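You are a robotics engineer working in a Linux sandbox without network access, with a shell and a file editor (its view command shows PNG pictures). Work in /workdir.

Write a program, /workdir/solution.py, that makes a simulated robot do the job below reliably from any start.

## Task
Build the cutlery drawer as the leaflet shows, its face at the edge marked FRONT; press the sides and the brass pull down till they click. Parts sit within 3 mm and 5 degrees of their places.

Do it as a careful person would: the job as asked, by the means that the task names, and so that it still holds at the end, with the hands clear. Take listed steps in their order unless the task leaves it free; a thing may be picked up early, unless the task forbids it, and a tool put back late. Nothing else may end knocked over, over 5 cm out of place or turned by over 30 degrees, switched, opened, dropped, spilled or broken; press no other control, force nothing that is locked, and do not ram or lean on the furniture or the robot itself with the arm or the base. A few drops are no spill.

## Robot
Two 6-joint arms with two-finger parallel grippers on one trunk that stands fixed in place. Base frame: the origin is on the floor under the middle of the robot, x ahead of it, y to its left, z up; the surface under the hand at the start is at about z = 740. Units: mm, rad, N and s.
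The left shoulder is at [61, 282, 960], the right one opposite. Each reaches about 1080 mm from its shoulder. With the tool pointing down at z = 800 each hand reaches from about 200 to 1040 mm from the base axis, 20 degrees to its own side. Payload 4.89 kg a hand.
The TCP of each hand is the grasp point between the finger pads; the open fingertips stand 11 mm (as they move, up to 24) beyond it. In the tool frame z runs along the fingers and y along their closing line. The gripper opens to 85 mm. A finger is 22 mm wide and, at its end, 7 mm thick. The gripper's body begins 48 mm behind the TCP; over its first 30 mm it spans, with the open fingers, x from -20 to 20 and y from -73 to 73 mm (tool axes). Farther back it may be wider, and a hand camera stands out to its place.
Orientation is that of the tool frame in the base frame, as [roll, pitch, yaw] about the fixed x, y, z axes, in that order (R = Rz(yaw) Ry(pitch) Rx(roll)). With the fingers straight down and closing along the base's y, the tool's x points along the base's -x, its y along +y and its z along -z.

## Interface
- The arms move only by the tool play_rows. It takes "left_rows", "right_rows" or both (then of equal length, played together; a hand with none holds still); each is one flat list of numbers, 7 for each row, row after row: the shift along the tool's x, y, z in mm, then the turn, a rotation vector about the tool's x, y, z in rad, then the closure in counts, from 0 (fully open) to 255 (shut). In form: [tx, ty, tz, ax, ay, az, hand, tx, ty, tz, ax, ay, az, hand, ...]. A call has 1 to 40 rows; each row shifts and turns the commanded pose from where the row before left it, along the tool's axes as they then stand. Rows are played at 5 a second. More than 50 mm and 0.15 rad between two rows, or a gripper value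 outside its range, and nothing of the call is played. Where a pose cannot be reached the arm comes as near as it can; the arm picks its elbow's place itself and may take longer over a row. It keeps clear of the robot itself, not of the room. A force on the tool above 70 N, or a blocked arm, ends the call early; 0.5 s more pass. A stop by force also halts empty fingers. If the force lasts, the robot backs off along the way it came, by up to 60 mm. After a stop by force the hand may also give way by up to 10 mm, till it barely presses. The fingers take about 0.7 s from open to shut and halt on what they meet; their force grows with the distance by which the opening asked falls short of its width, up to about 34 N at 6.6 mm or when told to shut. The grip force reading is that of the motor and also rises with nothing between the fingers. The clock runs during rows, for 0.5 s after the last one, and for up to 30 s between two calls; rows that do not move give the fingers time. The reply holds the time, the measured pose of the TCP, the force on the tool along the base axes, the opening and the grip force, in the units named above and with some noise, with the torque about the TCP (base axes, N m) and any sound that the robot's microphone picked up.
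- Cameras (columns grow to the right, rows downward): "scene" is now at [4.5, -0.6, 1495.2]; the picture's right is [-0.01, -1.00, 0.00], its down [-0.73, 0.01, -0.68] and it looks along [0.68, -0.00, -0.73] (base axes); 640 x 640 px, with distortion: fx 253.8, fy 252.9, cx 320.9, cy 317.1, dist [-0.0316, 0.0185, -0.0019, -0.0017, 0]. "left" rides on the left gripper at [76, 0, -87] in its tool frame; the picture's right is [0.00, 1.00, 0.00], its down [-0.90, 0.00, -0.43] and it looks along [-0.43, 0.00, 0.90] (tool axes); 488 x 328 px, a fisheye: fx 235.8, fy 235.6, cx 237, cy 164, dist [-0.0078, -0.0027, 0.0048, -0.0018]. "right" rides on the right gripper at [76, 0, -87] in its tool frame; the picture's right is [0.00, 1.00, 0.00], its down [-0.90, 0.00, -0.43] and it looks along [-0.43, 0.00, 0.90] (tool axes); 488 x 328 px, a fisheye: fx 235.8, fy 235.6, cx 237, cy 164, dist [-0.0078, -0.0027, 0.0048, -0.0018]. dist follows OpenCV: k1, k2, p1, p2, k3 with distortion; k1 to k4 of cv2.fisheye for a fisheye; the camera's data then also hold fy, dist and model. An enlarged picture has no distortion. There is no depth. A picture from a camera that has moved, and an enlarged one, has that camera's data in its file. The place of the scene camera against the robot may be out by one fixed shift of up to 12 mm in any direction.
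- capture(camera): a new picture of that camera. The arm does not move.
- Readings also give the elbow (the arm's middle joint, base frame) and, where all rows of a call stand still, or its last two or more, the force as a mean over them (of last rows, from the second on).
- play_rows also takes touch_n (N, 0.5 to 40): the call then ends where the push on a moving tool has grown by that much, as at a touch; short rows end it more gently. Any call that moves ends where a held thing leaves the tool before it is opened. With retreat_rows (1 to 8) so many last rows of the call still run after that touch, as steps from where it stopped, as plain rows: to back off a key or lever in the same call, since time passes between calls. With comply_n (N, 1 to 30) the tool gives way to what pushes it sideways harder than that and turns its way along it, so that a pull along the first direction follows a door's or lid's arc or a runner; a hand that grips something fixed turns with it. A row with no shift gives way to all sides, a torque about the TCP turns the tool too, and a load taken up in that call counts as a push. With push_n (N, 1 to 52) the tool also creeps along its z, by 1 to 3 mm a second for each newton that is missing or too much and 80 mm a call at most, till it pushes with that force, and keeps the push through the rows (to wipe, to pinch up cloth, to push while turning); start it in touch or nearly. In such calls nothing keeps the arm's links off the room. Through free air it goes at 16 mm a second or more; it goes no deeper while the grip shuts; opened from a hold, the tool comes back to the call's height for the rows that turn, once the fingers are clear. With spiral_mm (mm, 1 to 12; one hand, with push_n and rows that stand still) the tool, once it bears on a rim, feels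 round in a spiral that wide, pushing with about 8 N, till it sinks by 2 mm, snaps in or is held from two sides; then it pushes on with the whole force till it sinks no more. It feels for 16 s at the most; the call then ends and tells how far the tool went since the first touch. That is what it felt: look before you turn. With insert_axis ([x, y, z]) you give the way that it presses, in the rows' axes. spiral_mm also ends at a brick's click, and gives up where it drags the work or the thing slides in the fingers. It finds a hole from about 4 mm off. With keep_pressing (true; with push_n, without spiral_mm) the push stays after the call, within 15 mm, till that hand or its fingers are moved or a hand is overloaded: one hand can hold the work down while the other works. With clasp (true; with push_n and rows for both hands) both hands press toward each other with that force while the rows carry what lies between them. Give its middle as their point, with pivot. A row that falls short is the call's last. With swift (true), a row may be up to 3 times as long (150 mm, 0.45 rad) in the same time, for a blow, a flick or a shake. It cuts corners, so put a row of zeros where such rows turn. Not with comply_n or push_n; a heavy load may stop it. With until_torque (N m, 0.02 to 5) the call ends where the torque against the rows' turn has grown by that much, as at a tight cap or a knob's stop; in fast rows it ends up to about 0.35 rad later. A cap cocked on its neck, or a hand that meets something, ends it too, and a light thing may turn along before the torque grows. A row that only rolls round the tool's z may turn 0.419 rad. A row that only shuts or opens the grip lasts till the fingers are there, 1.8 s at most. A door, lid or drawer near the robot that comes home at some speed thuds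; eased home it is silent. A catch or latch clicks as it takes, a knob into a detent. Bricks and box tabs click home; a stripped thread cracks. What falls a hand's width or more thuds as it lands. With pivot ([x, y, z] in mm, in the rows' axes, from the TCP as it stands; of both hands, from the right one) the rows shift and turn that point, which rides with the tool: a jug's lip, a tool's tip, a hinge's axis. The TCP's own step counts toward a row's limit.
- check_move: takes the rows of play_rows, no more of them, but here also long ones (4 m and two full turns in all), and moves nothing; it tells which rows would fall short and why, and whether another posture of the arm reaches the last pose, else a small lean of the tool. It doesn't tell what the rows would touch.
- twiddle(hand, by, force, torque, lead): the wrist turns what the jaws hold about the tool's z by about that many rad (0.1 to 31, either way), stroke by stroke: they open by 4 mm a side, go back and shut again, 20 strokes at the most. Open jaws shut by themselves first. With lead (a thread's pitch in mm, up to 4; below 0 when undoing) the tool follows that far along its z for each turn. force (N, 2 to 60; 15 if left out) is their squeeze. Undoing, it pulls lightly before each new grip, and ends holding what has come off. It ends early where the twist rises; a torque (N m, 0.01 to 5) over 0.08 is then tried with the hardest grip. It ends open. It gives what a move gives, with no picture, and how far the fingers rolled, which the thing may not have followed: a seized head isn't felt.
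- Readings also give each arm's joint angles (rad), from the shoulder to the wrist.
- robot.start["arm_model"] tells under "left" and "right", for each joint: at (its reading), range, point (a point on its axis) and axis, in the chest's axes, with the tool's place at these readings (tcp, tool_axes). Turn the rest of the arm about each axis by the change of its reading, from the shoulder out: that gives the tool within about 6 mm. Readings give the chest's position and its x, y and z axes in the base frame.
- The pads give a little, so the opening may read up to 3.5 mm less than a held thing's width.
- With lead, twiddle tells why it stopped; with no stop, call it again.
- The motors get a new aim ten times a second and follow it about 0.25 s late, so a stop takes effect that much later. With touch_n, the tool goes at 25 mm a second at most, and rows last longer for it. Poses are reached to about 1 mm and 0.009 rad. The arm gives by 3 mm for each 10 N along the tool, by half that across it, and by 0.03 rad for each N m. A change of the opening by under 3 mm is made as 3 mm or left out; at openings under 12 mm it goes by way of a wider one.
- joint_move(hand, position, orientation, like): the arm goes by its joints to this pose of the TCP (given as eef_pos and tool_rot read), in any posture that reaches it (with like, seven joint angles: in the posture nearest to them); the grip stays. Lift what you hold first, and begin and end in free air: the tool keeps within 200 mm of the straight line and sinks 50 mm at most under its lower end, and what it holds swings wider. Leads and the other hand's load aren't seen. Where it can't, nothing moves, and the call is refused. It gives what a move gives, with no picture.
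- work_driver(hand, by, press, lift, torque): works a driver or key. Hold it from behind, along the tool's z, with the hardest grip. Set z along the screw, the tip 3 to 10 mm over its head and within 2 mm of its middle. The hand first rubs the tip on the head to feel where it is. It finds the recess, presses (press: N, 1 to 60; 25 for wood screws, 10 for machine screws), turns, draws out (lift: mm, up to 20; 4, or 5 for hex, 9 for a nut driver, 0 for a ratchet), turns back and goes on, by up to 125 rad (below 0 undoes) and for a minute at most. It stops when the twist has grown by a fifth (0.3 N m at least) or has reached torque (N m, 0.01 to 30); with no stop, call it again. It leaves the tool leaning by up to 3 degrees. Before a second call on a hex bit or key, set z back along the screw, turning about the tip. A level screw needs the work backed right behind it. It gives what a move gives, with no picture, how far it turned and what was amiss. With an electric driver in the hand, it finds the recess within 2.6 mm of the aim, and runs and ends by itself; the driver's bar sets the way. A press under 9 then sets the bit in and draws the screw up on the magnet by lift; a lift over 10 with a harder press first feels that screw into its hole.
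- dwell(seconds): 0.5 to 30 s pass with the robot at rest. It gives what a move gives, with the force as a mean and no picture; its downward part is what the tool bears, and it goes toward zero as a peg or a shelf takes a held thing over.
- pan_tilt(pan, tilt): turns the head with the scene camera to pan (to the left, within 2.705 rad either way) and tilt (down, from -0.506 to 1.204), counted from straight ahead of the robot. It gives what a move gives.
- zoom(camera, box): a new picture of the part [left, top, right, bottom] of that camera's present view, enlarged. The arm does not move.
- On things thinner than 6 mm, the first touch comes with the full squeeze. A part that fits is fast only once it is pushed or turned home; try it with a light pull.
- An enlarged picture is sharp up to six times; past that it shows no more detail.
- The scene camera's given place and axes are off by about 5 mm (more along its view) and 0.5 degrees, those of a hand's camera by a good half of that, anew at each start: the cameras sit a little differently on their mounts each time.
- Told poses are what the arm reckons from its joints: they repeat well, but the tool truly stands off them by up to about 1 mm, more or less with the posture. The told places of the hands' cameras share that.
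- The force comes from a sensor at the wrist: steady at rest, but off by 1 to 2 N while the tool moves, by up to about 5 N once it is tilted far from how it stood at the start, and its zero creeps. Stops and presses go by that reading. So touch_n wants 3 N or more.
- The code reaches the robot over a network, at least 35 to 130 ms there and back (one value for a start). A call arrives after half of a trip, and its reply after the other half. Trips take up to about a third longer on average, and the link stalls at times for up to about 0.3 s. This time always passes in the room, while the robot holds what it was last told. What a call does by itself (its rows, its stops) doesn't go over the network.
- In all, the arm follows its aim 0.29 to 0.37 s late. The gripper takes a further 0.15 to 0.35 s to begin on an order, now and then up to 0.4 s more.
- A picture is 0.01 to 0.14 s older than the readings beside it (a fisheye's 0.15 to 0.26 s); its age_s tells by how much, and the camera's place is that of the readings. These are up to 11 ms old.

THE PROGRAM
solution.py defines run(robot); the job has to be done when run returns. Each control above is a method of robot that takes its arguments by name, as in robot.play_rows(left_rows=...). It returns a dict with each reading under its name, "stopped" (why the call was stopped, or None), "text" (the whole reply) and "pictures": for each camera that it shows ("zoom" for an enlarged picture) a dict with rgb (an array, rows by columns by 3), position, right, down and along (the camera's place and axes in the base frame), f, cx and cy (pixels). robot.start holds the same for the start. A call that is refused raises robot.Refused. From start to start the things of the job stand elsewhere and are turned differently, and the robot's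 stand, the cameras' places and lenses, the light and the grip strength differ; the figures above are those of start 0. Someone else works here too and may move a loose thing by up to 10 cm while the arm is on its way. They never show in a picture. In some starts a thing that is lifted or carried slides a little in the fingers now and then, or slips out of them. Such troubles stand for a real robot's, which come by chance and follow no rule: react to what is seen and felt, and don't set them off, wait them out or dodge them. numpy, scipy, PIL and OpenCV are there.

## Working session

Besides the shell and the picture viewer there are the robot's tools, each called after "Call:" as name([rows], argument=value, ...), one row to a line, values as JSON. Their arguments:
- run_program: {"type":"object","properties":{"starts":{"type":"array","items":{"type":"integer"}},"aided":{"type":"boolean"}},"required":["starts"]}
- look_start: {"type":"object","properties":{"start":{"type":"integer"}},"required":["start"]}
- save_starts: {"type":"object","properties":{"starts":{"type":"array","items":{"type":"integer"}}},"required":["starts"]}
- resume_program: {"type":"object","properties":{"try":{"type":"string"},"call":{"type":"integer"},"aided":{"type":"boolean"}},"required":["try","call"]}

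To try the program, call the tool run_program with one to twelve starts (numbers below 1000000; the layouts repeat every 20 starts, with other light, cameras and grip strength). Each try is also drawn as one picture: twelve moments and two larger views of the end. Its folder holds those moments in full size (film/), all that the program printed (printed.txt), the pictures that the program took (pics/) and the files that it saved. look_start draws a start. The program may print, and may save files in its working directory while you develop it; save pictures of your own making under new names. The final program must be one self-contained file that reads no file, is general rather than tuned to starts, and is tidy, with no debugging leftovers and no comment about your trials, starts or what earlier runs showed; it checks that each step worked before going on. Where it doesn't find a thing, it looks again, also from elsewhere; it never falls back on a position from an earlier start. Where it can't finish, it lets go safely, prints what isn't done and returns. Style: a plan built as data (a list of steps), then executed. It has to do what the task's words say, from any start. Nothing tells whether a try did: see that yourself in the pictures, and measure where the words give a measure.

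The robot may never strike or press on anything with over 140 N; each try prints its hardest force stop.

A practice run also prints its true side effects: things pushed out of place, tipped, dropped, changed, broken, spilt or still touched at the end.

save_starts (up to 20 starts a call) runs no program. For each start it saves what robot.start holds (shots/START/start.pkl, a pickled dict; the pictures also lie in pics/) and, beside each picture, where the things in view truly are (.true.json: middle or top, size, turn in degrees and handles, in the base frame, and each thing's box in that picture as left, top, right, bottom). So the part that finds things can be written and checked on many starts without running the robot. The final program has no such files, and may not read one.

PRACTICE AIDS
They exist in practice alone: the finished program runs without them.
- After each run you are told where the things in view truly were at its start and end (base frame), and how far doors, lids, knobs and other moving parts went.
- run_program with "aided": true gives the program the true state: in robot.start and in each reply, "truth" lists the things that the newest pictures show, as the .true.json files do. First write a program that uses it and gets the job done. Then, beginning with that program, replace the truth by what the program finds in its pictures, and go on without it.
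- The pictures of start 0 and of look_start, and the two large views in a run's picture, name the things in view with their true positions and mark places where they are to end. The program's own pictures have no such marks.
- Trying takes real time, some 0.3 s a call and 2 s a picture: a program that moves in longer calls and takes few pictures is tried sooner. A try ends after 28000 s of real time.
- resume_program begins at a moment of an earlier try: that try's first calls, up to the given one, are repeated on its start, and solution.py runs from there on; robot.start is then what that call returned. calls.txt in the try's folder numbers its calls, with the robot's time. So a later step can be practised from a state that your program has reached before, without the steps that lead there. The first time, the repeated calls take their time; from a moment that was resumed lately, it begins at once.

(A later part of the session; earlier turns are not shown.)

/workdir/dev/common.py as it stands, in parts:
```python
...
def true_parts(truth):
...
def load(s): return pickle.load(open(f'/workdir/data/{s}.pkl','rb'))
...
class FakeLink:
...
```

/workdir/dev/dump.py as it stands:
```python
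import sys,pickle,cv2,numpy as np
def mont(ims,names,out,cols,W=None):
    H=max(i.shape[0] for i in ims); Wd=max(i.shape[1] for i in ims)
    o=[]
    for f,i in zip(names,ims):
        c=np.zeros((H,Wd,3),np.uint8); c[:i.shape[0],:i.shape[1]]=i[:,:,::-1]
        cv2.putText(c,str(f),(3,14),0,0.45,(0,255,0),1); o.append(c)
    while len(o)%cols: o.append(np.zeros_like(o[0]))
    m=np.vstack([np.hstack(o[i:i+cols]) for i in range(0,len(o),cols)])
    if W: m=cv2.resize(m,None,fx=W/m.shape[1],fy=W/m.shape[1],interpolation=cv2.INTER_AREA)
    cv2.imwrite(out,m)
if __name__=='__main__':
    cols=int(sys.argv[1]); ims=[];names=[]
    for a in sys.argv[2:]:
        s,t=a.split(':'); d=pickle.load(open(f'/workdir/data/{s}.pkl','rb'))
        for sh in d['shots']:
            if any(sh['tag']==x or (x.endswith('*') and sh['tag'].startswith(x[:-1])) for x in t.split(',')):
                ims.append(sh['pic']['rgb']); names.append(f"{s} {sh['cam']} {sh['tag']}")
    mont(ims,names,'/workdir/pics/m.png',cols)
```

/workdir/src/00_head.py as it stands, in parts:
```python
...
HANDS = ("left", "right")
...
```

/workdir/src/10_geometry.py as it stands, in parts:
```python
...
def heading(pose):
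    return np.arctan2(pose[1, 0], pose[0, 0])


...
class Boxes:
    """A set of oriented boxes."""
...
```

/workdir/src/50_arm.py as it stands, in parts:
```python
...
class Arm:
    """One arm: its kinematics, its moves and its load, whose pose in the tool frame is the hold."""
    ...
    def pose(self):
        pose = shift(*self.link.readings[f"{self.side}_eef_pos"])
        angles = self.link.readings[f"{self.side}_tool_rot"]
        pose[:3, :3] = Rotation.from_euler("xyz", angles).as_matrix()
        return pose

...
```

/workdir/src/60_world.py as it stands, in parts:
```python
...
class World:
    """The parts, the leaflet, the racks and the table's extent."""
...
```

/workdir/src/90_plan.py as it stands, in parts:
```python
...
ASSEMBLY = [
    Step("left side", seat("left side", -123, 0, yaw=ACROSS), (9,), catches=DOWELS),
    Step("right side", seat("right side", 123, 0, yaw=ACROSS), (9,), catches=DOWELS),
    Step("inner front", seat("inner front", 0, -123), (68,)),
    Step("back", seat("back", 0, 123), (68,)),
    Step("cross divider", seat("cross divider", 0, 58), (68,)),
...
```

```bash
cd /workdir; cat src/30_pictures.py src/40_search.py
```

```text
# ---------------------------------------------------------------------------------------------
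# Pictures, and the fit of shapes to them
# ---------------------------------------------------------------------------------------------

TABLE = 740.0
TINTS = {"table": ((-0.2, 0.17), (-0.04, 0.04), (-0.7, 0.4)),
         "pine": ((0.3, 1.25), (0.035, 0.17), (-1.2, 1.2)),
         "walnut": ((0.58, 1.5), (-0.11, 0.035), (-1.9, 0.35)),
         "brass": ((0.9, 2.2), (0.17, 0.6), (-1.6, 0.7)),
         "white": ((0.06, 0.6), (-0.06, 0.06), (0.16, 1.4))}


class Estimate:
    """A pose that is being measured: a prior, and a shift and turn about a pivot's axes whose
    expected sizes are the spread."""

    def __init__(self, prior, spread, pivot=None):
        self.prior, self.spread = prior, np.array(spread, float)
        self.pivot = shift(*prior[:3, 3]) if pivot is None else pivot
        self.change, self.pose = np.zeros(6), prior

    def adjust(self, step):
        self.change = self.change + step
        change = make_pose(self.change[:3], self.change[3:])
        self.pose = self.pivot @ change @ inverse(self.pivot) @ self.prior


class Picture:
    """A picture with its camera, whose told pose the mount corrects, and the arms' boxes."""

    def __init__(self, data, mount, arms):
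        self.rgb, self.mount, self.arms = data["rgb"], mount, arms
        self.told = np.eye(4)
        self.told[:3] = np.column_stack([data[k] for k in ("right", "down", "along", "position")])
        self.focal = np.array([data["f"], data.get("fy", data["f"])])
        self.centre = np.array([data["cx"], data["cy"]]) - 0.5
        self.fisheye = data["dist"] if data.get("model") == "fisheye" else None
        self.size = np.array(self.rgb.shape[1::-1])

    @property
    def pose(self):
        return self.told @ self.mount.pose

    @property
    def eye(self):
        return self.pose[:3, 3]

    def project(self, points):
        local = carry(inverse(self.pose), points)
        if self.fisheye is None:
            return self.centre + self.focal * local[..., :2] / np.maximum(local[..., 2:], 1.0)
        radius = np.hypot(local[..., :1], local[..., 1:2]) + 1e-9
        angle = np.arctan2(radius, local[..., 2:])
        bent = angle * np.polyval([*self.fisheye[::-1], 1], np.minimum(angle, 1.3) ** 2)
        return self.centre + self.focal * local[..., :2] * bent / radius

    def rays(self, pixels):
        flat = (pixels - self.centre) / self.focal
        depth = np.ones(flat.shape[:-1] + (1,))
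        if self.fisheye is not None:
            angle = np.linalg.norm(flat, axis=-1, keepdims=True) + 1e-9
            depth = angle / np.tan(angle)
        return unit(np.concatenate([flat, depth], -1)) @ self.pose[:3, :3].T

    def shows(self, pixels, margin=4):
        u, v = pixels[..., 0], pixels[..., 1]
        width, height = self.size - 1 - margin
        inside = (u > margin) & (u < width) & (v > margin) & (v < height)
        if self.fisheye is None:
            return inside
        return inside & (np.hypot(u - self.centre[0], v - self.centre[1]) < self.focal[0] - margin)

    def scale(self, points):
        """Pixels for each mm at these points."""
        local = carry(inverse(self.pose), points)
        distance = local[..., 2] if self.fisheye is None else np.linalg.norm(local, axis=-1)
        return self.focal[0] / np.maximum(distance, 20.0)

    @staticmethod
    def sample(image, pixels):
        """The image at rows of pixels."""
        return cv2.remap(image, pixels.astype(np.float32), None, cv2.INTER_LINEAR,
                         borderMode=cv2.BORDER_REPLICATE)

    @cached_property
    def smooth(self):
        return cv2.GaussianBlur(self.rgb.astype(np.float32), (0, 0), 0.8)

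    @cached_property
    def slopes(self):
        """The structure tensor (xx, xy, yy) of the colours, and the brightness."""
        dx, dy = (cv2.Sobel(self.smooth, -1, *order, scale=1 / 8) for order in ((1, 0), (0, 1)))
        return np.dstack([(dx * dx).mean(2), (dx * dy).mean(2), (dy * dy).mean(2),
                          self.smooth.mean(2)])

    @cached_property
    def grain(self):
        """The contrast that mere noise has in this picture."""
        xx, _, yy, brightness = cv2.split(self.slopes[::3, ::3])
        return np.percentile((np.sqrt(xx + yy) / (brightness + 40))[brightness > 50], 40)

    @cached_property
    def colours(self):
        """A mask for each colour.  The cameras' white balance varies, so a pixel's warmth,
        greenness and lightness are counted from those of the blue table."""
        red, green, blue = cv2.split(np.log(self.smooth + 6))
        tints = cv2.merge([red - blue, green - (red + blue) / 2, (red + green + blue) / 3])
        spots = np.mgrid[450:1100:10, -650:650:10, TABLE:TABLE + 1].reshape(3, -1).T
        pixels = self.project(spots)
        seen = tints[tuple(pixels[self.shows(pixels)].astype(int).T[::-1])]
        seen = seen[seen[:, 2] > 3.9] if np.any(seen[:, 2] > 3.9) else tints.reshape(-1, 3)
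        table = np.median(seen[seen[:, 0] < np.percentile(seen[:, 0], 15) + 0.12], 0)
        return {colour: cv2.inRange(tints, *(np.array(bounds).T + table)) > 0
                for colour, bounds in TINTS.items()}

    @cached_property
    def ridges(self):
        """The pixels on thin edges, the direction across each, and for each of eight directions
        the distance from every pixel to the nearest edge that runs so."""
        xx, xy, yy, brightness = np.moveaxis(cv2.GaussianBlur(self.slopes, (0, 0), 0.7), 2, 0)
        contrast = np.sqrt(np.hypot(xx - yy, 2 * xy)) / (brightness + 40)
        angle = np.arctan2(2 * xy, xx - yy) / 2
        across = np.dstack([np.cos(angle), np.sin(angle)])
        pixels = np.dstack(np.meshgrid(*map(np.arange, self.size)))
        on_edge = contrast > 0.008 + 1.6 * self.grain
        for side in (-1, 1):
            on_edge &= contrast >= self.sample(contrast, pixels + side * across)
        near = [np.abs(wrap(2 * angle - k * np.pi / 4)) < 0.75 for k in range(8)]
        distances = [cv2.distanceTransform(np.uint8(~(on_edge & n)), cv2.DIST_L2, 3) for n in near]
        return pixels[on_edge], across[on_edge], np.array(distances)

    def depths(self, boxes):
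        """For every pixel, how far away the nearest of the boxes or the arms is."""
        pixels = np.dstack(np.meshgrid(*(np.arange(2, n + 2, 4) for n in self.size)))
        depths = (boxes + self.arms).depths(self.eye, self.rays(pixels).reshape(-1, 3))
        depths = np.float32(np.minimum(depths, 1e4)).reshape(pixels.shape[:2])
        return cv2.erode(depths, np.ones((3, 3), np.uint8)).repeat(4, 0).repeat(4, 1)

    def on_level(self, pixels, heights):
        """The points at these heights that the pixels show."""
        rays = self.rays(pixels)
        return self.eye + rays * (heights - self.eye[2]) / np.minimum(rays[..., 2:], -0.05)

    def visible(self, edges, blockers):
        """The edge points that this picture should show."""
        toward = unit(self.eye - edges.points)
        widths = (edges.normals @ toward[..., None]).max((1, 2)) * self.scale(edges.points)
        end_on = np.abs((edges.tangents * toward).sum(1)) > 0.97
        edges = edges[(widths > 2.5) & ~end_on & self.shows(self.project(edges.points))]
        nearer = edges.points + 1.5 * unit(self.eye - edges.points)
        return edges[~(blockers + self.arms).hide(self.eye, nearer)]

    def match(self, edges, reach):
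        """Look across each edge point, as far as the reach, for the picture's own edge.

        Gives the direction across, how far along it that edge lies in pixels, and how clear
        it is, from 0 to 1."""
        pixels = self.project(edges.points)
        along = unit(self.project(edges.points + edges.tangents) - pixels)
        across = np.c_[-along[:, 1], along[:, 0]]
        limit = np.clip(reach * self.scale(edges.points), 1.5, 40)[:, None]
        steps = np.arange(-np.ceil(limit.max()) - 1, np.ceil(limit.max()) + 2)
        line = pixels[:, None] + steps[:, None] * across[:, None]
        xx, xy, yy, brightness = np.moveaxis(
            sum(self.sample(self.slopes, line + k * along[:, None]) for k in (-1, 0, 1)) / 3, 2, 0)
        nx, ny = across[:, :1], across[:, 1:]
        crossing = xx * nx * nx + 2 * xy * nx * ny + yy * ny * ny
        strength = np.sqrt(np.maximum(crossing - 2 * (xx + yy - crossing), 0))
        before, here, after = strength[:, :-2], strength[:, 1:-1], strength[:, 2:]
        contrast = here / (brightness[:, 1:-1] + 40)
        clarity = np.clip((contrast - self.grain) / (0.008 + self.grain), 0, 1)
        clarity *= (here >= before) & (here > after) & (np.abs(steps[1:-1]) <= limit + 0.5)
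        best = (clarity * contrast ** 0.5 * np.exp(-1.5 * (steps[1:-1] / limit) ** 2)).argmax(1)
        before, here, after, clarity = (values[np.arange(len(best)), best]
                                        for values in (before, here, after, clarity))
        fraction = 0.5 * (after - before) / np.maximum(2 * here - before - after, 1e-6)
        return across, steps[1:-1][best] + np.clip(fraction, -0.5, 0.5), clarity


@dataclass
class Sighting:
    """A shape that is to be fitted to a picture, with the boxes that may hide it."""
    picture: Picture
    shape: Shape
    estimate: Estimate
    blockers: Boxes

    def visible(self):
        """The edge points to look for, in the shape's own frame."""
        pose = self.estimate.pose
        own = self.shape.boxes.grown(-1.2).at(pose)
        return self.picture.visible(self.shape.edges.at(pose), self.blockers + own).at(inverse(pose))

    def support(self):
        """The visible edge points, and how well the picture bears out each one."""
        edges = self.visible().at(self.estimate.pose)
        if not len(edges.points):
            return edges, np.zeros(0)
        _, offsets, clarity = self.picture.match(edges, 1.0)
        allowed = np.hypot(0.8, 0.45 * self.picture.scale(edges.points))
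        return edges, clarity * np.exp(-0.5 * (offsets / allowed) ** 2)

    def equations(self, edges, reach, unknowns):
        """Weighted rows and right sides of the linear system that moves edges onto edges."""
        picture = self.picture
        edges = edges.at(self.estimate.pose)
        across, offsets, clarity = picture.match(edges, reach)
        pixels, scale = picture.project(edges.points), picture.scale(edges.points)
        slope = np.column_stack([((picture.project(edges.points + 0.1 * axis) - pixels)
                                  * across).sum(1) * 10 for axis in np.eye(3)])
        rows = np.zeros((len(offsets), 6 * len(unknowns)))
        for estimate, pivot, sign in ((self.estimate, self.estimate.pivot, 1),
                                      (picture.mount, picture.told, -1)):
            if estimate in unknowns:
                local = slope @ pivot[:3, :3]
                lever = carry(inverse(pivot), edges.points) - estimate.change[:3]
                first = 6 * unknowns.index(estimate)
                rows[:, first:first + 6] = sign * np.c_[local, np.cross(lever, local)]
        tolerance = np.hypot(0.5, 0.35 * reach * scale)
        weights = np.sqrt(clarity) / (1 + (offsets / tolerance) ** 2) / np.hypot(1.0, 0.6 * scale)
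        return rows * weights[:, None], offsets * weights


def fit(sightings, unknowns, reaches=(3.0, 1.5, 0.8)):
    """Adjust the unknown estimates till the shapes' edges lie on those of the pictures.

    Returns how far each unknown's six numbers may still be off."""
    firmness = 1 / np.concatenate([estimate.spread for estimate in unknowns]) ** 2
    for reach in reaches:
        seen = [(sighting, sighting.visible()) for sighting in sightings]
        for _ in range(3):
            matrix = np.diag(firmness)
            side = -firmness * np.concatenate([estimate.change for estimate in unknowns])
            for sighting, edges in seen:
                if len(edges.points):
                    rows, offsets = sighting.equations(edges, reach, unknowns)
                    matrix += rows.T @ rows
                    side += rows.T @ offsets
            for estimate, step in zip(unknowns, np.linalg.solve(matrix, side).reshape(-1, 6)):
                estimate.adjust(step)
    return np.sqrt(np.diag(np.linalg.inv(matrix))).reshape(-1, 6)


# ---------------------------------------------------------------------------------------------
# The search for a shape whose pose is not known
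# ---------------------------------------------------------------------------------------------

RESTING = (6.0, 6.0, 0.7, 0.004, 0.004, 0.06)
LEANING = (8.0, 8.0, 10.0, 0.12, 0.12, 0.08)
LOOKALIKES = {"inner front": "back", "back": "inner front",
              "left side": "right side", "right side": "left side"}


class Scan:
    """Rates many poses of a shape at once against one picture.  The rest is the shape's pose
    but for its place on the table and its turn about the upright."""

    def __init__(self, picture, depths, shape, rest):
        self.picture, self.depths, self.rest = picture, depths, rest
        self.random = np.random.default_rng(0)
        self.coloured = picture.colours[shape.colour]
        edges, up = shape.edges, rest[2, :3]
        open_above = ~shape.boxes.grown(-1.2).hide(2000 * up, edges.points + 1.5 * up)
        upper = ((unit(edges.normals) @ up).max(1) > 0.4) & open_above
        self.level_edges = edges[upper & (np.abs(edges.tangents @ up) < 0.2)].at(rest)
        self.probes = (edges[self.random.choice(np.flatnonzero(upper), 56)]
                       + edges[self.random.choice(np.flatnonzero(~upper), 32)])
        self.weights = np.r_[np.ones(56), np.full(32, 0.6)]

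    def guesses(self, region):
        """Poses that lay one of the shape's upper edges on an edge of the right colour."""
        picture = self.picture
        pixels, across, _ = picture.ridges
        columns, rows = pixels.T
        patches = cv2.erode(np.uint8(self.coloured), np.ones((3, 3), np.uint8))
        tops = picture.on_level(pixels, self.level_edges.points[:, 2].max())
        wanted = ((cv2.dilate(patches, np.ones((7, 7), np.uint8))[rows, columns] > 0)
                  & (np.linalg.norm(tops - picture.eye, axis=1) < self.depths[rows, columns])
                  & within(region, tops))
        count = min(4 * wanted.sum(), 3000)
        if count < 100:
            return np.zeros((0, 4, 4))
        chosen = self.random.choice(np.flatnonzero(wanted), count)
        edges = self.level_edges[self.random.integers(len(self.level_edges.points), size=count)]
        along = across[chosen] @ [[0, 1], [-1, 0]] * self.random.choice((-1, 1), (count, 1))
        first = picture.on_level(pixels[chosen], edges.points[:, 2:])
        ways = picture.on_level(pixels[chosen] + along, edges.points[:, 2:]) - first
        yaws = np.arctan2(*ways.T[1::-1]) - np.arctan2(*edges.tangents.T[1::-1])
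        turns = Rotation.from_rotvec(yaws[:, None] * Z).as_matrix()
        poses = np.tile(self.rest, (count, 1, 1))
        poses[:, :3, :3] = turns @ self.rest[:3, :3]
        poses[:, :2, 3] = (first - (turns @ edges.points[..., None])[..., 0])[:, :2]
        return poses[np.argsort(-self.rate(poses, 6.0, slice(0, 72, 4)))[:400]]

    def rate(self, poses, tolerance, which=slice(None)):
        """How well each pose agrees with the picture's edges and colours, from 0 to 1."""
        picture, probes, weights = self.picture, self.probes[which], self.weights[which]
        turns, places = poses[:, :3, :3].transpose(0, 2, 1), poses[:, None, :3, 3]
        eyes = ((picture.eye - places) @ poses[:, :3, :3])[:, 0]
        facing = ((probes.normals @ eyes.T).T > (probes.normals @ probes.points[..., None]).T).any(1)
        points = probes.points @ turns + places
        pixels = picture.project(points)
        along = picture.project(points + probes.tangents @ turns) - pixels
        inner = picture.project((probes.points - 2 * unit(probes.normals).sum(1)) @ turns + places)
        shown = picture.shows(pixels) & picture.shows(inner)
        at, inside = (tuple(np.moveaxis(np.rint(p[..., ::-1]).astype(int) * shown[..., None], 2, 0))
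                      for p in (pixels, inner))
        shown &= np.linalg.norm(points - picture.eye, axis=2) < self.depths[at]
        direction = np.rint(np.arctan2(along[..., 0], -along[..., 1]) * 8 / np.pi).astype(int) % 8
        misses = picture.ridges[2][(direction, *at)] / (1 + tolerance * picture.scale(places))
        values = np.maximum(1 - 0.7 * misses, 0.3) * (0.2 + 0.8 * self.coloured[inside])
        return (np.where(shown, values, 0.35) * facing) @ weights / (facing @ weights + 1e-6)

    def climb(self, poses, spread, tries=32):
        """Improve each pose by trying smaller and smaller random changes."""
        for size in (1.0, 0.6, 0.4, 0.2):
            changes = self.random.normal(size=(len(poses), tries, 6)) * size * np.array(spread)
            changes *= self.random.random(changes.shape) < 0.6
            changes[:, 0] = 0
            trials = np.repeat(poses, tries, 0)
            turns = Rotation.from_rotvec(changes[..., 3:].reshape(-1, 3)).as_matrix()
            trials[:, :3, :3] = turns @ trials[:, :3, :3]
            trials[:, :3, 3] += changes[..., :3].reshape(-1, 3)
            rates = self.rate(trials, 1 + 5 * size).reshape(-1, tries)
            poses = trials[np.arange(len(poses)) * tries + rates.argmax(1)]
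        return poses, rates.max(1)


def distinct(poses, rates, count, apart):
    """The best rated poses that differ from each other."""
    marks = np.concatenate([poses[:, :3, 3], 40 * poses[:, :3, :3].reshape(-1, 9)], 1)
    rates, chosen = rates.copy(), []
    while len(chosen) < count and rates.max(initial=0) > 0:
        chosen.append(rates.argmax())
        rates[np.linalg.norm(marks - marks[chosen[-1]], axis=1) < apart] = 0
    return poses[chosen]


def candidates(pictures, shape, rests, spread, known, region, count):
    """The likeliest poses of the shape in a region of the table."""
    found, ratings = [np.zeros((0, 4, 4))], [np.zeros(0)]
    for picture in pictures:
        depths = picture.depths(known)
        for rest in rests:
            scan = Scan(picture, depths, shape, rest)
            poses = scan.guesses(region)
            rates = scan.rate(poses, 5.0)
            poses = distinct(poses, rates * (rates > 0.42), 8, 12)
            if len(poses):
                poses, rates = scan.climb(poses, spread)
                found.append(poses)
                ratings.append(rates * (rates > 0.42))
    return distinct(np.concatenate(found), np.concatenate(ratings), count, 8)


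@dataclass
class Finding:
    """A fitted pose.  The score tells how much of the shape the pictures bear out, the
    evidence how much its details speak for it rather than for a like one."""
    pose: np.ndarray
    score: float
    evidence: float


def judge(pictures, shape, pose, known):
    borne_out, total, evidence = 0.0, 12.0, 0.0
    for picture in pictures:
        edges, support = Sighting(picture, shape, Estimate(pose, RESTING), known).support()
        inner = picture.project(edges.points - 2 * unit(edges.normals).sum(1))
        columns, rows = np.clip(inner.astype(int), 0, picture.size - 1).T
        weights = np.where((unit(edges.normals)[..., 2] > 0.4).any(1), 1.0, 0.35)
        borne_out += weights @ (support * (0.5 + 0.5 * picture.colours[shape.colour][rows, columns]))
        total += weights.sum()
        evidence += (weights * (support - 0.45))[edges.details].sum()
    return Finding(pose, borne_out / total, evidence)


def refine(pictures, shape, pose, spread, known, reaches=(3.0, 1.5, 0.8)):
    estimate = Estimate(pose, spread)
    fit([Sighting(picture, shape, estimate, known) for picture in pictures], [estimate], reaches)
    return judge(pictures, shape, estimate.pose, known)


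def end_for_end(pose):
    """The pose turned by half a turn about whichever of its axes stands upright."""
    return pose @ HALF_TURN["xyz"[np.abs(pose[2, :3]).argmax()]]


def identify(name, poses, pictures, spread, known, rivals):
    """The best of the poses at which the pictures show this part rather than one of its rivals."""
    shape, findings = SHAPES[name], []
    for pose in poses:
        fitted = refine(pictures, shape, pose, spread, known)
        ways = [fitted, judge(pictures, shape, end_for_end(fitted.pose), known)]
        best = max(ways, key=lambda finding: finding.evidence)
        if best is not fitted:
            best = refine(pictures, shape, best.pose, spread, known, (1.5, 0.8))
        others = [judge(pictures, SHAPES[rival], way.pose, known).evidence
                  for rival in rivals for way in ways]
        if best.evidence >= max(others, default=-np.inf) and shape.boxes.at(best.pose).gap(known) > -7:
            findings.append(best)
    return max(findings, key=lambda finding: finding.score, default=None)
```

```bash
cd /workdir; cat src/50_arm.py; cat dev/hooks.py dev/hooks2.py dev/brief.sh dev/lg.sh dev/snap.py dev/v1.py dev/ed.py
```

```text
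# ---------------------------------------------------------------------------------------------
# The arms
# ---------------------------------------------------------------------------------------------

FULL_OPENING = 85.0
POINT_DOWN = np.diag([-1.0, 1.0, -1.0, 1.0])
CAMERA_MOUNT = shift(76, 0, -87) @ spin(Y, -0.445)
TURN_LIMIT = 3.02
LINK_WIDTHS = np.array([120.0, 115.0, 95.0, 90.0, 90.0, 85.0])


def tip_reach(opening):
    """How far the fingertips stand beyond the TCP."""
    return 24.0 - 57.0 * (1 - np.sqrt(1 - ((opening / 2 - 6.5) / 57.0) ** 2))


@lru_cache(maxsize=None)
def gripper_boxes(opening):
    """The gripper with its camera, in the tool frame; the first four boxes are the fingers."""
    pad, tip = opening / 2, tip_reach(opening)
    knuckle = 57 + 5 * opening / FULL_OPENING, -63 - 24 * opening / FULL_OPENING
    layers = [(11, pad, pad + 7.5, tip - 38, tip),
              (11, pad + 3, pad + 13, tip - 38, tip - 10),
              (14, pad, pad + 21, tip - 45, tip - 38),
              (14, pad, pad + 31.5, tip - 57, tip - 45),
              (19, 7 + pad / 4, pad + 20, -60, tip - 50),
              (20, 0, knuckle[0] + 7, -95, -56)]
    spans = [(-x, x, side * y0, side * y1, z0, z1)
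             for x, y0, y1, z0, z1 in layers for side in (-1, 1)]
    couplers = Boxes.bars([(0, side * (pad + 25.5), tip - 51) for side in (-1, 1)],
                          [(0, side * knuckle[0], knuckle[1]) for side in (-1, 1)], 13, 22)
    body = Boxes.spans(*spans, (-19, 19, -36, 36, -62, -51), (-30, 30, -42, 42, -88, -64),
                       (-40, 40, -44, 44, -200, -88), (-58, -30, -18, 18, -126, -79))
    camera = Boxes.spans((-13, 13, -16, 16, -30, -1), (-48, -13, -7, 7, -24, -11))
    return body + couplers + camera.at(CAMERA_MOUNT)


def look_down(place, yaw=0.0):
    return shift(*place) @ spin(Z, yaw) @ POINT_DOWN


@dataclass
class Posture:
    """How an arm stands: its reach to spare, its last joint's angle and its links' ends."""
    spare: float
    turn: float
    links: np.ndarray

    @property
    def feasible(self):
        return self.spare > -2 and abs(self.turn) < TURN_LIMIT

    @property
    def easy(self):
        """Whether there is room left for corrections."""
        return self.spare > 4 and abs(self.turn) < TURN_LIMIT - 0.05

    @property
    def strain(self):
        return max(0, 30 - self.spare) / 25 + 10 * max(0, abs(self.turn) - TURN_LIMIT + 0.2)

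    def boxes(self):
        return Boxes.bars(self.links[:-1], self.links[1:], LINK_WIDTHS, LINK_WIDTHS, X + 0.3 * Y)


class Arm:
    """One arm: its kinematics, its moves and its load, whose pose in the tool frame is the hold."""

    def __init__(self, link, side):
        self.link, self.side = link, side
        self.sign = 1.0 if side == "left" else -1.0
        model = link.readings["arm_model"][side]
        points, across = np.array(model["point"]), unit(np.array(model["axis"][1]))
        in_plane = points - np.outer((points - points[0]) @ across, across)
        tool_z = np.array(model["tool_axes"])[2]
        wrist_axis = np.array(model["axis"][5])
        wrist = points[5] + wrist_axis * ((points[6] - points[5]) @ wrist_axis)
        self.base = np.array(link.readings["chest position"]) + points[0]
        self.upper = np.linalg.norm(in_plane[3] - in_plane[1])
        self.fore = np.linalg.norm(in_plane[4] - in_plane[3])
        self.offset = (wrist - points[0]) @ across
        self.wrist_length = abs((wrist - points[4]) @ wrist_axis)
        self.tool_length = abs((model["tcp"] - wrist) @ tool_z)
        self.aim, self.closure = self.pose, 0
        self.load, self.hold, self.grasp = None, None, None

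    @property
    def pose(self):
        pose = shift(*self.link.readings[f"{self.side}_eef_pos"])
        angles = self.link.readings[f"{self.side}_tool_rot"]
        pose[:3, :3] = Rotation.from_euler("xyz", angles).as_matrix()
        return pose

    @property
    def opening(self):
        return self.link.readings[f"{self.side}_gripper_width"]

    @property
    def force(self):
        return np.array(self.link.readings[f"{self.side}_force"])

    @property
    def moment(self):
        return np.array(self.link.readings[f"{self.side}_moment"])

    def boxes(self):
        return gripper_boxes(round(self.opening)).at(self.pose) + self.posture(self.pose).boxes()

    def moving(self):
        """The boxes of the gripper and its load, in the tool frame."""
        gripper = gripper_boxes(round(self.opening))
        return gripper + self.load.shape.boxes.at(self.hold) if self.load else gripper

    def posture(self, pose):
        """The elbow-up posture that gives this pose."""
        wrist = pose[:3, 3] - self.tool_length * pose[:3, 2] - self.base
        radius = max(np.hypot(*wrist[:2]), 200.0)
        azimuth = np.arctan2(wrist[1], wrist[0]) - np.arcsin(self.offset / radius)
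        ahead = np.array([np.cos(azimuth), np.sin(azimuth), 0.0])
        across = np.array([-ahead[1], ahead[0], 0.0])
        tool_ahead, tool_up = pose[:3, 2] @ ahead, pose[2, 2]
        bend = np.hypot(tool_ahead, tool_up)
        wrist_axis = (tool_ahead * Z - tool_up * ahead) / max(bend, 1e-6)
        end = wrist - self.wrist_length * wrist_axis - self.offset * across
        span = np.linalg.norm(end)
        spare = min(self.upper + self.fore - 4 - span, span - 260, 400 * (bend - 0.45))
        cosine = (span ** 2 + self.upper ** 2 - self.fore ** 2) / (2 * span * self.upper)
        rise = np.arctan2(end[2], end @ ahead) + np.arccos(np.clip(cosine, -1, 1))
        elbow = self.upper * (np.cos(rise) * ahead + np.sin(rise) * Z)
        inside = self.offset * across
        links = self.base + np.array([inside, elbow + inside, elbow, end, end + inside, wrist,
                                      wrist + 140 * pose[:3, 2]])
        turn = np.arctan2(wrist_axis @ pose[:3, 1], -wrist_axis @ pose[:3, 0])
        return Posture(spare, turn, links)

    def way(self, start, goal, step=45.0, turn_step=0.13):
        """Poses on the straight way to the goal; the wrist turns round the side it has room on."""
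        axis = np.cross(start[:3, 2], goal[:3, 2])
        swing = unit(axis) * np.arctan2(np.linalg.norm(axis), start[:3, 2] @ goal[:3, 2])
        twist = heading(inverse(make_pose(turn=swing) @ start) @ goal)
        by_joint = self.posture(goal).turn - self.posture(start).turn
        twist += 2 * np.pi * round((by_joint - twist) / (2 * np.pi))
        travel = goal[:3, 3] - start[:3, 3]
        count = int(max(1, np.ceil(np.linalg.norm(travel) / step),
                        np.ceil(np.hypot(twist, np.linalg.norm(swing)) / turn_step)))
        return [moved_to(make_pose(turn=swing * t) @ start @ spin(Z, twist * t),
                         start[:3, 3] + travel * t) for t in np.arange(1, count + 1) / count]

    def rows(self, poses):
        """The rows that lead through the poses, with the aim that each one leaves."""
        rows, aims, aim = [], [], self.aim
        for pose in poses:
            step = difference(pose, aim)
            step = np.r_[step[:3].round(1), step[3:].round(4)]
            aim = aim @ make_pose(step[:3], step[3:])
            rows.append([*map(float, step), self.closure])
            aims.append(aim)
        return rows, aims

    def play(self, poses, **options):
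        """Move through the poses; returns why the move was stopped, or None."""
        for first in range(0, len(poses), 40):
            rows, aims = self.rows(poses[first:first + 40])
            reply = self.link.call("play_rows", **{f"{self.side}_rows": sum(rows, [])}, **options)
            self.aim = self.pose if reply["stopped"] or "push_n" in options else aims[-1]
            if self.load:
                self.follow_load(reply["stopped"] or "")
            if reply["stopped"]:
                return reply["stopped"]
        return None

    def follow_load(self, stop):
        self.load.pose = self.pose @ self.hold
        if "left the tool" in stop or self.opening < self.grasp.width - 4.5:
            part, self.load = self.load, None
            part.lose()
            raise Setback(f"the {part.name} slipped out of the {self.side} hand")

    def move(self, *goals, step=45.0):
        """Go through free air, on straight ways through the goals, and come to rest at the last."""
        poses = [self.aim]
        for goal in goals:
            poses += self.way(poses[-1], goal, step)
        for _ in range(3):
            stopped = self.play(poses[1:] + poses[-1:])
            if stopped:
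                raise Setback(f"the {self.side} hand was stopped: {stopped}")
            astray = np.abs(difference(self.pose, goals[-1]))
            if astray[:3].max() < 1.0 and astray[3:].max() < 0.009:
                return
            self.aim = self.pose
            poses = [self.aim, *self.way(self.aim, goals[-1])]
        if astray[:3].max() > 6:
            raise Setback(f"the {self.side} hand fell short of its goal")

    def touch(self, goal, force):
        """Go slowly toward the goal; returns whether something was met on the way."""
        return self.play(self.way(self.aim, goal, 4.0), touch_n=force) is not None

    def set_opening(self, opening):
        closure = int(round(255 * (1 - np.clip(opening / FULL_OPENING, 0, 1))))
        if closure != self.closure:
            self.closure = closure
            self.play([self.aim])


class Link:
    """The line to the robot; it keeps the newest readings, and notes when a catch clicks."""

    def __init__(self, robot):
        self.robot = robot
        self.readings = dict(robot.start)
        self.clicked = False

    def call(self, control, **arguments):
        try:
            reply = getattr(self.robot, control)(**arguments)
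        except self.robot.Refused as refusal:
            raise Setback(f"{control} was refused: {refusal}") from refusal
        self.readings.update(reply)
        heard = reply["text"].partition("heard:")[2]
        self.clicked |= "snap" in heard or "click" in heard
        return reply


# ---- development hooks (never part of the final program) ----
import time, pickle, traceback
np.set_printoptions(precision=2, suppress=True, linewidth=200)
K6 = np.array([1, 1, 1, 1e3, 1e3, 1e3])
NAMES={'drawer bottom':'bottom','drawer back':'back','drawer face':'face','top till':'till','left drawer side':'left side','right drawer side':'right side','edge pull':'pull'}
LOG = open("log.txt", "w")
def log(*a):
    print(*a, file=LOG, flush=True)
def true_parts(truth):
    out=[]
    for t in truth:
        n=NAMES.get(t['name'],t['name'])
        if n not in SHAPES: continue
        P=shift(*t['centre'])@spin(Z,np.radians(t['yaw']))
        if 'side' in n: P=P@spin(Z,np.pi/2)@shift(z=4.5)
        if n=='face': P=P@shift(y=-11.5,z=0.5)
        if n=='cross divider' and t.get('tilt',0)>60: P=P@spin(X,np.pi/2)
        out.append((n,P,t))
    return out
def err(part, truth):
    es=[difference(part.pose@S,P) for n,P,t in true_parts(truth) if n==part.name for S in (part.shape.symmetries if part.name!='bottom' else [np.eye(4)])]
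    return min(es,key=lambda e:np.linalg.norm(e[:3])+50*np.linalg.norm(e[3:])) if es else None
# ---- tracing ----
CELL = []
def _truth(): return CELL[0].link.readings.get('truth') or []
def _now(): return '%.0f' % CELL[0].link.readings['time_s']
CALLS=[0]
_call = Link.call
def _call2(self, control, **a):
    CALLS[0] += 1
    r = _call(self, control, **a)
    h = r['text'].partition('heard:')[2].strip()
    if h or (r['stopped'] and 'as was asked' not in r['stopped']): log('   call', CALLS[0], control, '|', (r['stopped'] or '')[:90], '| heard', h)
    return r
Link.call = _call2
_init = Cell.__init__
def _init2(self, *a):
    _init(self, *a); CELL.append(self)
Cell.__init__ = _init2
SHOTS = []
_pic = Cell.picture
def _pic2(self, data, camera):
    p = _pic(self, data, camera); p.data, p.cam, p.n = data, camera, CALLS[0]; return p
Cell.picture = _pic2
def trace(name, after=None):
    f = globals()[name]
    @__import__('functools').wraps(f)
    def g(*a, **k):
        log(f'[{_now()}s #{CALLS[0]} cpu{time.process_time():.0f}]', name, *[getattr(x, 'name', None) or getattr(x, 'part', None) or getattr(x, 'side', '') for x in a if not isinstance(x,(Cell,World))])
        r = f(*a, **k)
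        if after: after(r, *a)
        return r
    globals()[name] = g
def _e(part):
    e = err(part, _truth()) if part.pose is not None else None
    return None if e is None else (e * K6).round(1)
def _snap(tag, world, part, pictures):
    pickle.dump(dict(tag=tag, part=world.parts.index(part), last=part.last_pose, truth=_truth(), pics=[(p.data, p.cam, p.mount.pose, (p.arms.centres, p.arms.axes, p.arms.halves)) for p in pictures],
        parts=[(p.name, p.pose, p.seat) for p in world.parts + [world.leaflet]], racks=(world.racks.centres, world.racks.axes, world.racks.halves), table=world.table, tools=[a.pose for a in CELL[0].arms]), open(f'snap_{CALLS[0]:03d}_{tag}.pkl', 'wb'))
_confirm = confirm
def confirm(world, part, pictures):
    b = part.pose; _snap('confirm', world, part, pictures)
    _confirm(world, part, pictures)
    log('   confirm', (difference(part.pose, b) * K6).round(1), 'err', _e(part))
_mp = measure_part
def measure_part(world, part, pictures, pivot, spread, starts, drawer):
    b = part.pose; _snap('measure', world, part, pictures)
    r = _mp(world, part, pictures, pivot, spread, starts, drawer)
    e = err(world.bottom, _truth())
    log('   part %.2f' % r, (difference(part.pose, b) * K6).round(1), 'err', _e(part), *(['drawer', (difference(world.bottom.pose, LASTB[0]) * K6).round(1)[[0,1,5]], 'err', None if e is None else e[:3].round(1)] if drawer else []))
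    return r
_sa = search_around
def search_around(world, part, pictures):
    _snap('find', world, part, pictures)
    r = _sa(world, part, pictures)
    if r: log('   at', r.pose[:3,3], 'up', r.pose[2,:3], 'err', _e(Part(part.name, r.pose)))
    return r
LASTB=[None]
_md = measure_drawer
def measure_drawer(world, pictures):
    LASTB[0] = world.bottom.pose
    return _md(world, pictures)
for _n in ('survey', 'prepare', 'build_in', 'find', 'pick', 'set_down', 'insert', 'press', 'inspect', 'drag', 'hand_over', 'get_clear', 'park', 'secure'):
    if _n in globals(): trace(_n)
def _state(cell):
    w = cell.world
    return dict(parts=[(p.pose, p.seat, p.last_pose) for p in w.parts + [w.leaflet]], racks=(w.racks.centres, w.racks.axes, w.racks.halves), table=w.table,
        mounts={k: m.pose for k, m in cell.mounts.items()}, closures=[a.closure for a in cell.arms], aims=[a.aim for a in cell.arms], start=START[0])
START = []
_persist = persist
def persist(cell, action, *a):
    index = next((i for i, p in enumerate(PLAN) if p[1] is action and p[2:] == a), len(PLAN))
    log(f'STEP {index} #{CALLS[0]}', a[0].part if a else '')
    pickle.dump(dict(_state(cell), index=index, calls=CALLS[0]), open(f'state_{index:02d}.pkl', 'wb'))
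    return _persist(cell, action, *a)
PLAN = [(n, globals()[f.__name__], *a) for n, f, *a in PLAN]
RESUME, STOP_AT = None, None
_run0 = run
def _run(robot):
    if not RESUME:
        START.append({k: v for k, v in robot.start.items() if k != 'truth'})
        return _run0(robot)
    s = pickle.load(open(f'/workdir/runs/{RESUME[0]}/state_{RESUME[1]:02d}.pkl', 'rb')); START.append(s['start'])
    now = dict(robot.start); robot.start = {**s['start'], **now, 'pictures': s['start']['pictures'], 'arm_model': s['start']['arm_model']}
    cell = Cell(robot, [st.part for st in ASSEMBLY]); w = cell.world; CALLS[0] = s['calls']
    for p, v in zip(w.parts + [w.leaflet], s['parts']): p.pose, p.seat, p.last_pose = v
    w.racks, w.table = Boxes(*s['racks']), s['table']
    for k, m in cell.mounts.items(): m.pose = m.prior = s['mounts'][k]
    for a, c, aim in zip(cell.arms, s['closures'], s['aims']): a.closure, a.aim = c, aim
    for _, action, *a in PLAN[s['index']:STOP_AT]:
        if persist(cell, action, *a): break
def run(robot):
    try:
        _run(robot)
    except Exception:
        log(traceback.format_exc()); print('EXC', traceback.format_exc()[-300:])
    log('end', _now(), CALLS[0], 'cpu', time.process_time())
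#!/bin/bash
# usage: brief.sh run_folder...  : one line a step
cd /workdir/runs
for r in "$@"; do echo "== $r $(tail -1 $r/log.txt | cut -c1-30)"; awk '/^STEP/{printf "| %s%s ", substr($4,1,2), substr($5,1,1)} /^   short/{printf "%s ",$2} /heard (snap|click)/{printf "snap "} /heard thud/{printf "THUD "} /SETBACK/{sub("SETBACK ","");printf "<%s> ",$0} /\] (find|hand_over|drag|set_down|press) /{printf "%s ",$4} /Traceback/{printf "EXC "} /force on the tool|blocked/{printf "FORCE "} END{print ""}' $r/log.txt | cut -c1-900; done
#!/bin/bash
# usage: lg.sh run step_index [lines]
awk "/^STEP $2 /{f=1} f" /workdir/runs/$1/log.txt | sed -E 's/np.float64//g; s/ +/ /g; s/\[ /[/g; s/-0\. /0 /g; s/ 0\. / 0 /g; s/ cpu[0-9]+//' | cut -c1-170 | head -${3:-40}
exec(open('/workdir/dev/common.py').read())
def load_snap(path):
    if not path.startswith('/'):
        r,n=path.split(':'); path=glob.glob(f'/workdir/runs/{r}/snap_{int(n):03d}_*.pkl')[0]
    d=pickle.load(open(path,'rb'))
    w=World([s.part for s in ASSEMBLY])
    for p,(n,pose,seat_) in zip(w.parts+[w.leaflet],d['parts']): p.name,p.pose,p.seat=n,pose,seat_
    w.racks=Boxes(*d['racks']); w.table=d['table']
    pics=[]
    for data,c,m,a in d['pics']:
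        p=Picture(data,Estimate(m,SCENE_DRIFT),Boxes(*a)); p.cam=c; p.drifts=c=='scene'; pics.append(p)
    return d,w,w.parts[d['part']],pics
def overlay(w,part,p,up=1,drawer=True):
    S=[Sighting(p,part.shape,Estimate(part.pose,RESTING),w.solids(without=[part]).grown(.5))] if part.pose is not None else []
    if drawer: S.append(Sighting(p,w.drawer(),Estimate(w.bottom.pose,RESTING),w.solids(without=w.built).grown(3)))
    return draw(S,up)
exec(open('/workdir/dev/snap.py').read())
rows=[]
for a in sys.argv[1:]:
    d,w,part,pics=load_snap(a)
    row=[]
    for p in pics:
        px=p.project(part.shape.hull.at(part.pose).grown(14).corners()[0]); c=(px.min(0)+px.max(0))/2; r=np.ptp(px,axis=0).max()/2
        up=400/(2*r)
        M=np.array([[up,0,200-up*c[0]],[0,up,200-up*c[1]]])
        im=cv2.warpAffine(np.ascontiguousarray(p.rgb),M,(400,400),flags=cv2.INTER_CUBIC)
        im=np.uint8(255*(im/255.)**0.6)
        im2=im.copy()
        e,sup=Sighting(p,part.shape,Estimate(part.pose,RESTING),w.solids(without=[part]).grown(.5)).support()
        for q,v in zip(p.project(e.points),sup): cv2.circle(im2,tuple(np.round((M@np.r_[q,1])*16).astype(int)),24,(int(255*(1-v)),int(255*v),0),-1,cv2.LINE_AA,4)
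        row+=[im,im2]
    row=row[-4:]
    rows.append(np.hstack(row))
cv2.imwrite('/workdir/pics/v.png',np.vstack(rows)[...,::-1])
def sub(path, old, new, count=1):
    path='/workdir/src/'+path if not path.startswith('/') else path
    s=open(path).read()
    assert old in s, (path, old[:60])
    open(path,'w').write(s.replace(old,new,count))
def between(path, first, last, new):
    """replace from the text `first` up to (not including) the text `last` (None = end)"""
    path='/workdir/src/'+path if not path.startswith('/') else path
    s=open(path).read(); a=s.index(first); b=s.index(last,a+1) if last else len(s)
    open(path,'w').write(s[:a]+new+s[b:])
```

```bash
cd /workdir; cat dev/common.py | head -60; bash dev/lg.sh 016_start61 10 14; bash dev/lg.sh 016_start69 1 24; ls runs/016_start69 runs/016_start69/film | head -50
```

```text
import sys,pickle,glob,time,cv2,numpy as np
sys.path.insert(0,'/workdir/dev')
for f in sorted(glob.glob('/workdir/src/[0-9]*.py')): exec(compile(open(f).read(),f,'exec'))
from dump import mont
def log(*a): pass
NAMES={'drawer bottom':'bottom','drawer back':'back','drawer face':'face','top till':'till','left drawer side':'left side','right drawer side':'right side','edge pull':'pull'}
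def true_parts(truth):
    out=[]
    for t in truth:
        n=NAMES.get(t['name'],t['name'])
        if n not in SHAPES: continue
        P=shift(*t['centre'])@spin(Z,np.radians(t['yaw']))
        if 'side' in n: P=P@spin(Z,np.pi/2)@shift(z=4.5)
        if n=='face': P=P@shift(y=-11.5,z=0.5)
        if n.endswith('divider'): P[2,3]=round(P[2,3]-0.5)+0.5 if abs(P[2,3]-746)>1 else P[2,3]
        if n.endswith('divider') and abs(t['foot_top_z'][1]-t['foot_top_z'][0]-45)<0.6: P[2,3]=t['foot_top_z'][0]+22.5
        if n=='cross divider' and t.get('tilt',0)>60: P=P@spin(X,np.pi/2)
        out.append((n,P,t))
    return out
def load(s): return pickle.load(open(f'/workdir/data/{s}.pkl','rb'))
def draw(sightings,up=1,img=None):
    pic=sightings[0].picture
    im=cv2.resize(np.ascontiguousarray(pic.rgb),None,fx=up,fy=up,interpolation=cv2.INTER_CUBIC) if img is None else img
    for s in sightings:
        e,sup=s.support()
        for p,v in zip(s.picture.project(e.points),sup):
            cv2.circle(im,tuple(np.round(((p+0.5)*up-0.5)*16).astype(int)),12,(int(255*(1-v)),int(255*v),0),-1,cv2.LINE_AA,4)
    return im
def sumboxes(l):
    o=Boxes()
    for b in l: o=o+b
    return o
def pics_of(d,mounts):
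    out=[]
    for sh in d['shots']:
        g=sumboxes([gripper_boxes(85).grown(1).at(sh['tools'][h]) for h in HANDS])
        p=Picture(sh['pic'],mounts[sh['cam']],g); p.tag=sh['tag']; p.cam=sh['cam']; out.append(p)
    return out
def new_mounts():
    m={h:Estimate(np.eye(4),[1.8,1.8,4.5,.004,.004,.004]) for h in HANDS}
    m['scene']=Estimate(np.eye(4),[10,10,12,.01,.01,.01]); return m
def calibrated(s):
    d=load(s); m=new_mounts(); pics=pics_of(d,m); parts=true_parts(d['truth'])
    B=[P for n,P,t in parts if n=='bottom'][0]
    others=sumboxes([SHAPES[n].boxes.grown(3).at(P) for n,P,t in parts if n!='bottom'])
    e=Estimate(B,[10,10,0.3,.001,.001,.05])
    S=[Sighting(p,SHAPES['bottom'],e,others) for p in pics if p.tag.startswith('bottom')]
    fit(S,[e,m['left'],m['right']],(8,4,2,1))
    S=[Sighting(p,SHAPES['bottom'],e,others) for p in pics if p.tag.startswith('tile')]
    fit(S,[m['scene']],(30,15,8,4,2,1))
    parts=[(n,e.pose if n=='bottom' else P,t) for n,P,t in parts]
    return d,m,pics,parts
K6=np.array([1,1,1,1e3,1e3,1e3])
np.set_printoptions(precision=2,suppress=True,linewidth=200)
class FakeLink:
    def __init__(s,start): s.readings=dict(start)
def true_world(s):
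    d=load(s); link=FakeLink(d['start']); arms=[Arm(link,h) for h in HANDS]
    w=World([st.part for st in ASSEMBLY])
    for n,P,t in true_parts(d['truth']):
STEP 10 #326 short divider
[534s #326] build_in short divider
[534s #326] park short divider 
[534s #326] park short divider 
SETBACK no hand can take the short divider to its seat
[534s #326] get_clear
[534s #326] build_in short divider
[534s #326] park short divider 
[534s #326] park short divider 
SETBACK no hand can take the short divider to its seat
[534s #326] get_clear
[534s #326] build_in short divider
[534s #326] park short divider 
[534s #326] park short divider 
STEP 1 #27 
[53s #27] prepare
site [-36. -20.]
[53s #27] drag bottom 
SETBACK no hand reaches the place to press on
[53s #27] get_clear
[53s #27] prepare
site [-36. -20.]
[53s #27] drag bottom 
SETBACK no hand reaches the place to press on
[53s #27] get_clear
[53s #27] prepare
site [-36. -20.]
[53s #27] drag bottom 
SETBACK no hand reaches the place to press on
[53s #27] get_clear
[53s #27] prepare
site [-36. -20.]
[53s #27] drag bottom 
SETBACK no hand reaches the place to press on
[53s #27] get_clear
[53s #27] prepare
site [-36. -20.]
[53s #27] drag bottom 
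runs/016_start69:
calls.txt
film
film.png
log.txt
pics
printed.txt
solution.py
state_00.pkl
state_01.pkl
state_15.pkl

runs/016_start69/film:
00_0s.png
01_6s.png
02_13s.png
03_13s.png
04_21s.png
05_29s.png
06_37s.png
07_43s.png
08_49s.png
09_49s.png
10_87s.png
11_88s.png
```

```bash
cd /workdir; sed -n 60,100p dev/common.py; cat >> dev/common.py <<'E'
def load_state(run,index):
    s=pickle.load(open(f'/workdir/runs/{run}/state_{index:02d}.pkl','rb'))
    link=FakeLink(s['start']); arms=[Arm(link,h) for h in HANDS]
    w=World([st.part for st in ASSEMBLY])
    for p,v in zip(w.parts+[w.leaflet],s['parts']): p.pose,p.seat,p.last_pose=v
    w.racks,w.table=Boxes(*s['racks']),s['table']
    return s,w,arms
def show_world(w):
    for p in w.parts:
        print(f'{p.name:14s}', None if p.pose is None else (p.pose[:3,3].round(1), 'up',p.pose[2,:3].round(2), 'yaw', round(np.degrees(heading(p.pose)),1)), 'built' if p.seat is not None else '')
E
cat > /tmp/a.py <<'E'
exec(open('/workdir/dev/common.py').read())
for r,i,L in (('016_start61',10,21),('016_start69',1,29)):
    s,w,arms=load_state(r,i); show_world(w); print(w.table)
    print('true'); 
    for n,P,t in true_parts(load(L)['truth']): print(f'   {n:14s}',P[:3,3].round(1),t['yaw'],t.get('tilt'))
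E
python3 /tmp/a.py
```

```text
    for n,P,t in true_parts(d['truth']):
        p=[p for p in w.parts if p.name==n and p.pose is None][0]; p.pose=P
    X0,Y0=[p.pose[:2,3]-(0,220) for p in w.parts if p.name=='right side'][0]
    w.leaflet.pose=shift(X0+192,Y0+55,TABLE+6)@spin(Z,-np.pi/2)@spin(X,-0.62)@shift(z=152.5)
    import os
    if os.path.exists('/workdir/data/leaf.pkl'): w.leaflet.pose=pickle.load(open('/workdir/data/leaf.pkl','rb'))[s]
    w.racks=Boxes.spans((X0-66,X0+66,Y0+205,Y0+431,740,762),(X0-150,X0+24,Y0-366,Y0-234,740,762))
    w.table=np.array([[X0-275,Y0-650],[X0+450,Y0+650]])
    return d,arms,w
bottom         (array([742. ,  58.8, 746. ]), 'up', array([0., 0., 1.]), 'yaw', np.float64(91.5)) built
left side      (array([745.2, -64.2, 786. ]), 'up', array([0., 0., 1.]), 'yaw', np.float64(-178.5)) built
right side     (array([738.8, 181.7, 786. ]), 'up', array([0., 0., 1.]), 'yaw', np.float64(-178.5)) built
inner front    (array([865.,  62., 786.]), 'up', array([0., 0., 1.]), 'yaw', np.float64(91.5)) built
back           (array([619. ,  55.5, 786. ]), 'up', array([0., 0., 1.]), 'yaw', np.float64(91.5)) built
cross divider  (array([684. ,  57.2, 774.5]), 'up', array([0., 0., 1.]), 'yaw', np.float64(91.5)) built
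long divider   (array([776. ,   1.6, 774.5]), 'up', array([0., 0., 1.]), 'yaw', np.float64(-178.5)) built
long divider   (array([774.5,  59.6, 774.5]), 'up', array([0., 0., 1.]), 'yaw', np.float64(-178.5)) built
long divider   (array([773. , 117.6, 774.5]), 'up', array([0., 0., 1.]), 'yaw', np.float64(-178.5)) built
short divider  (array([923.1, 481.3, 762.4]), 'up', array([0., 0., 1.]), 'yaw', np.float64(0.0)) 
short divider  (array([909.5, 474.1, 772.7]), 'up', array([-0., -0.,  1.]), 'yaw', np.float64(0.5)) 
face           (array([ 870.9, -244.8,  796.7]), 'up', array([-0., -0.,  1.]), 'yaw', np.float64(-89.9)) 
pull           (array([1069.4,  345.4,  747.5]), 'up', array([-0.  ,  0.01,  1.  ]), 'yaw', np.float64(-2.4)) 
till           (array([1106.3, -230.3,  750.9]), 'up', array([-0.,  0.,  1.]), 'yaw', np.float64(157.6)) 
[[ 602. -550.]
 [1300.  730.]]
true
   bottom         [852.  54. 746.] 90.0 0
   inner front    [ 775. -245.  784.] -90.0 0
   back           [ 820. -245.  784.] -90.0 0
   cross divider  [ 660.  -167.   762.5] -74.0 0
   long divider   [865.  360.  772.5] 0.0 0
   long divider   [865.  398.  772.5] 0.0 0
   long divider   [865.  436.  772.5] 0.0 0
   short divider  [819.  474.  772.5] 0.0 0
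   short divider  [911.  474.  772.5] 0.0 0
   face           [ 870.5 -245.   797.5] -90.0 0
   till           [1107. -232.  751.] 157.0 0
   left side      [865.  319.  783.5] -90.0 0
   right side     [865.  275.  783.5] -90.0 0
   pull           [1070.  344.  748.] -2.0 0
bottom         (array([688.3, 103.9, 745.9]), 'up', array([-0., -0.,  1.]), 'yaw', np.float64(-93.8)) built
left side      (array([714.1, 318.6, 784.7]), 'up', array([-0., -0.,  1.]), 'yaw', np.float64(-0.1)) 
right side     (array([714.3, 274.8, 784.4]), 'up', array([-0., -0.,  1.]), 'yaw', np.float64(-0.1)) 
inner front    (array([ 624.3, -244.9,  783.5]), 'up', array([-0., -0.,  1.]), 'yaw', np.float64(-90.0)) 
back           (array([ 669.4, -245.1,  783.3]), 'up', array([-0., -0.,  1.]), 'yaw', np.float64(-90.0)) 
cross divider  (array([690.9,  49.6, 774.3]), 'up', array([0., 0., 1.]), 'yaw', np.float64(166.6)) 
long divider   (array([714.3, 359.6, 773. ]), 'up', array([-0.,  0.,  1.]), 'yaw', np.float64(-0.0)) 
long divider   (array([713.9, 397.2, 773.2]), 'up', array([-0.  , -0.01,  1.  ]), 'yaw', np.float64(0.0)) 
long divider   (array([714.6, 435.5, 772.7]), 'up', array([-0., -0.,  1.]), 'yaw', np.float64(0.0)) 
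short divider  (array([759.5, 472.9, 773.9]), 'up', array([-0.  ,  0.01,  1.  ]), 'yaw', np.float64(0.3)) 
short divider  (array([668.8, 473.7, 772.8]), 'up', array([ 0.  , -0.01,  1.  ]), 'yaw', np.float64(-179.8)) 
face           (array([ 719.4, -245. ,  796.8]), 'up', array([-0., -0.,  1.]), 'yaw', np.float64(-90.0)) 
pull           (array([1005.3,  348.8,  748.5]), 'up', array([-0.  ,  0.01,  1.  ]), 'yaw', np.float64(-32.2)) 
till           (array([ 889.5, -258.6,  750.6]), 'up', array([ 0., -0.,  1.]), 'yaw', np.float64(71.3)) 
[[ 452. -550.]
 [1150.  730.]]
true
   bottom         [689. 104. 746.] -94.0 0
   inner front    [ 625. -245.  784.] -90.0 0
   back           [ 670. -245.  784.] -90.0 0
   cross divider  [692.   50.  774.5] 167.0 0
   long divider   [715.  360.  772.5] 0.0 0
   long divider   [715.  398.  772.5] 0.0 0
   long divider   [715.  436.  772.5] 0.0 0
   short divider  [669.  474.  772.5] 0.0 0
   short divider  [761.  474.  772.5] 0.0 0
   face           [ 720.5 -245.   797.5] -90.0 0
   till           [ 891. -259.  751.] -109.0 0
   left side      [715.  319.  783.5] -90.0 0
   right side     [715.  275.  783.5] -90.0 0
   pull           [1008.  349.  748.] 148.0 0
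```

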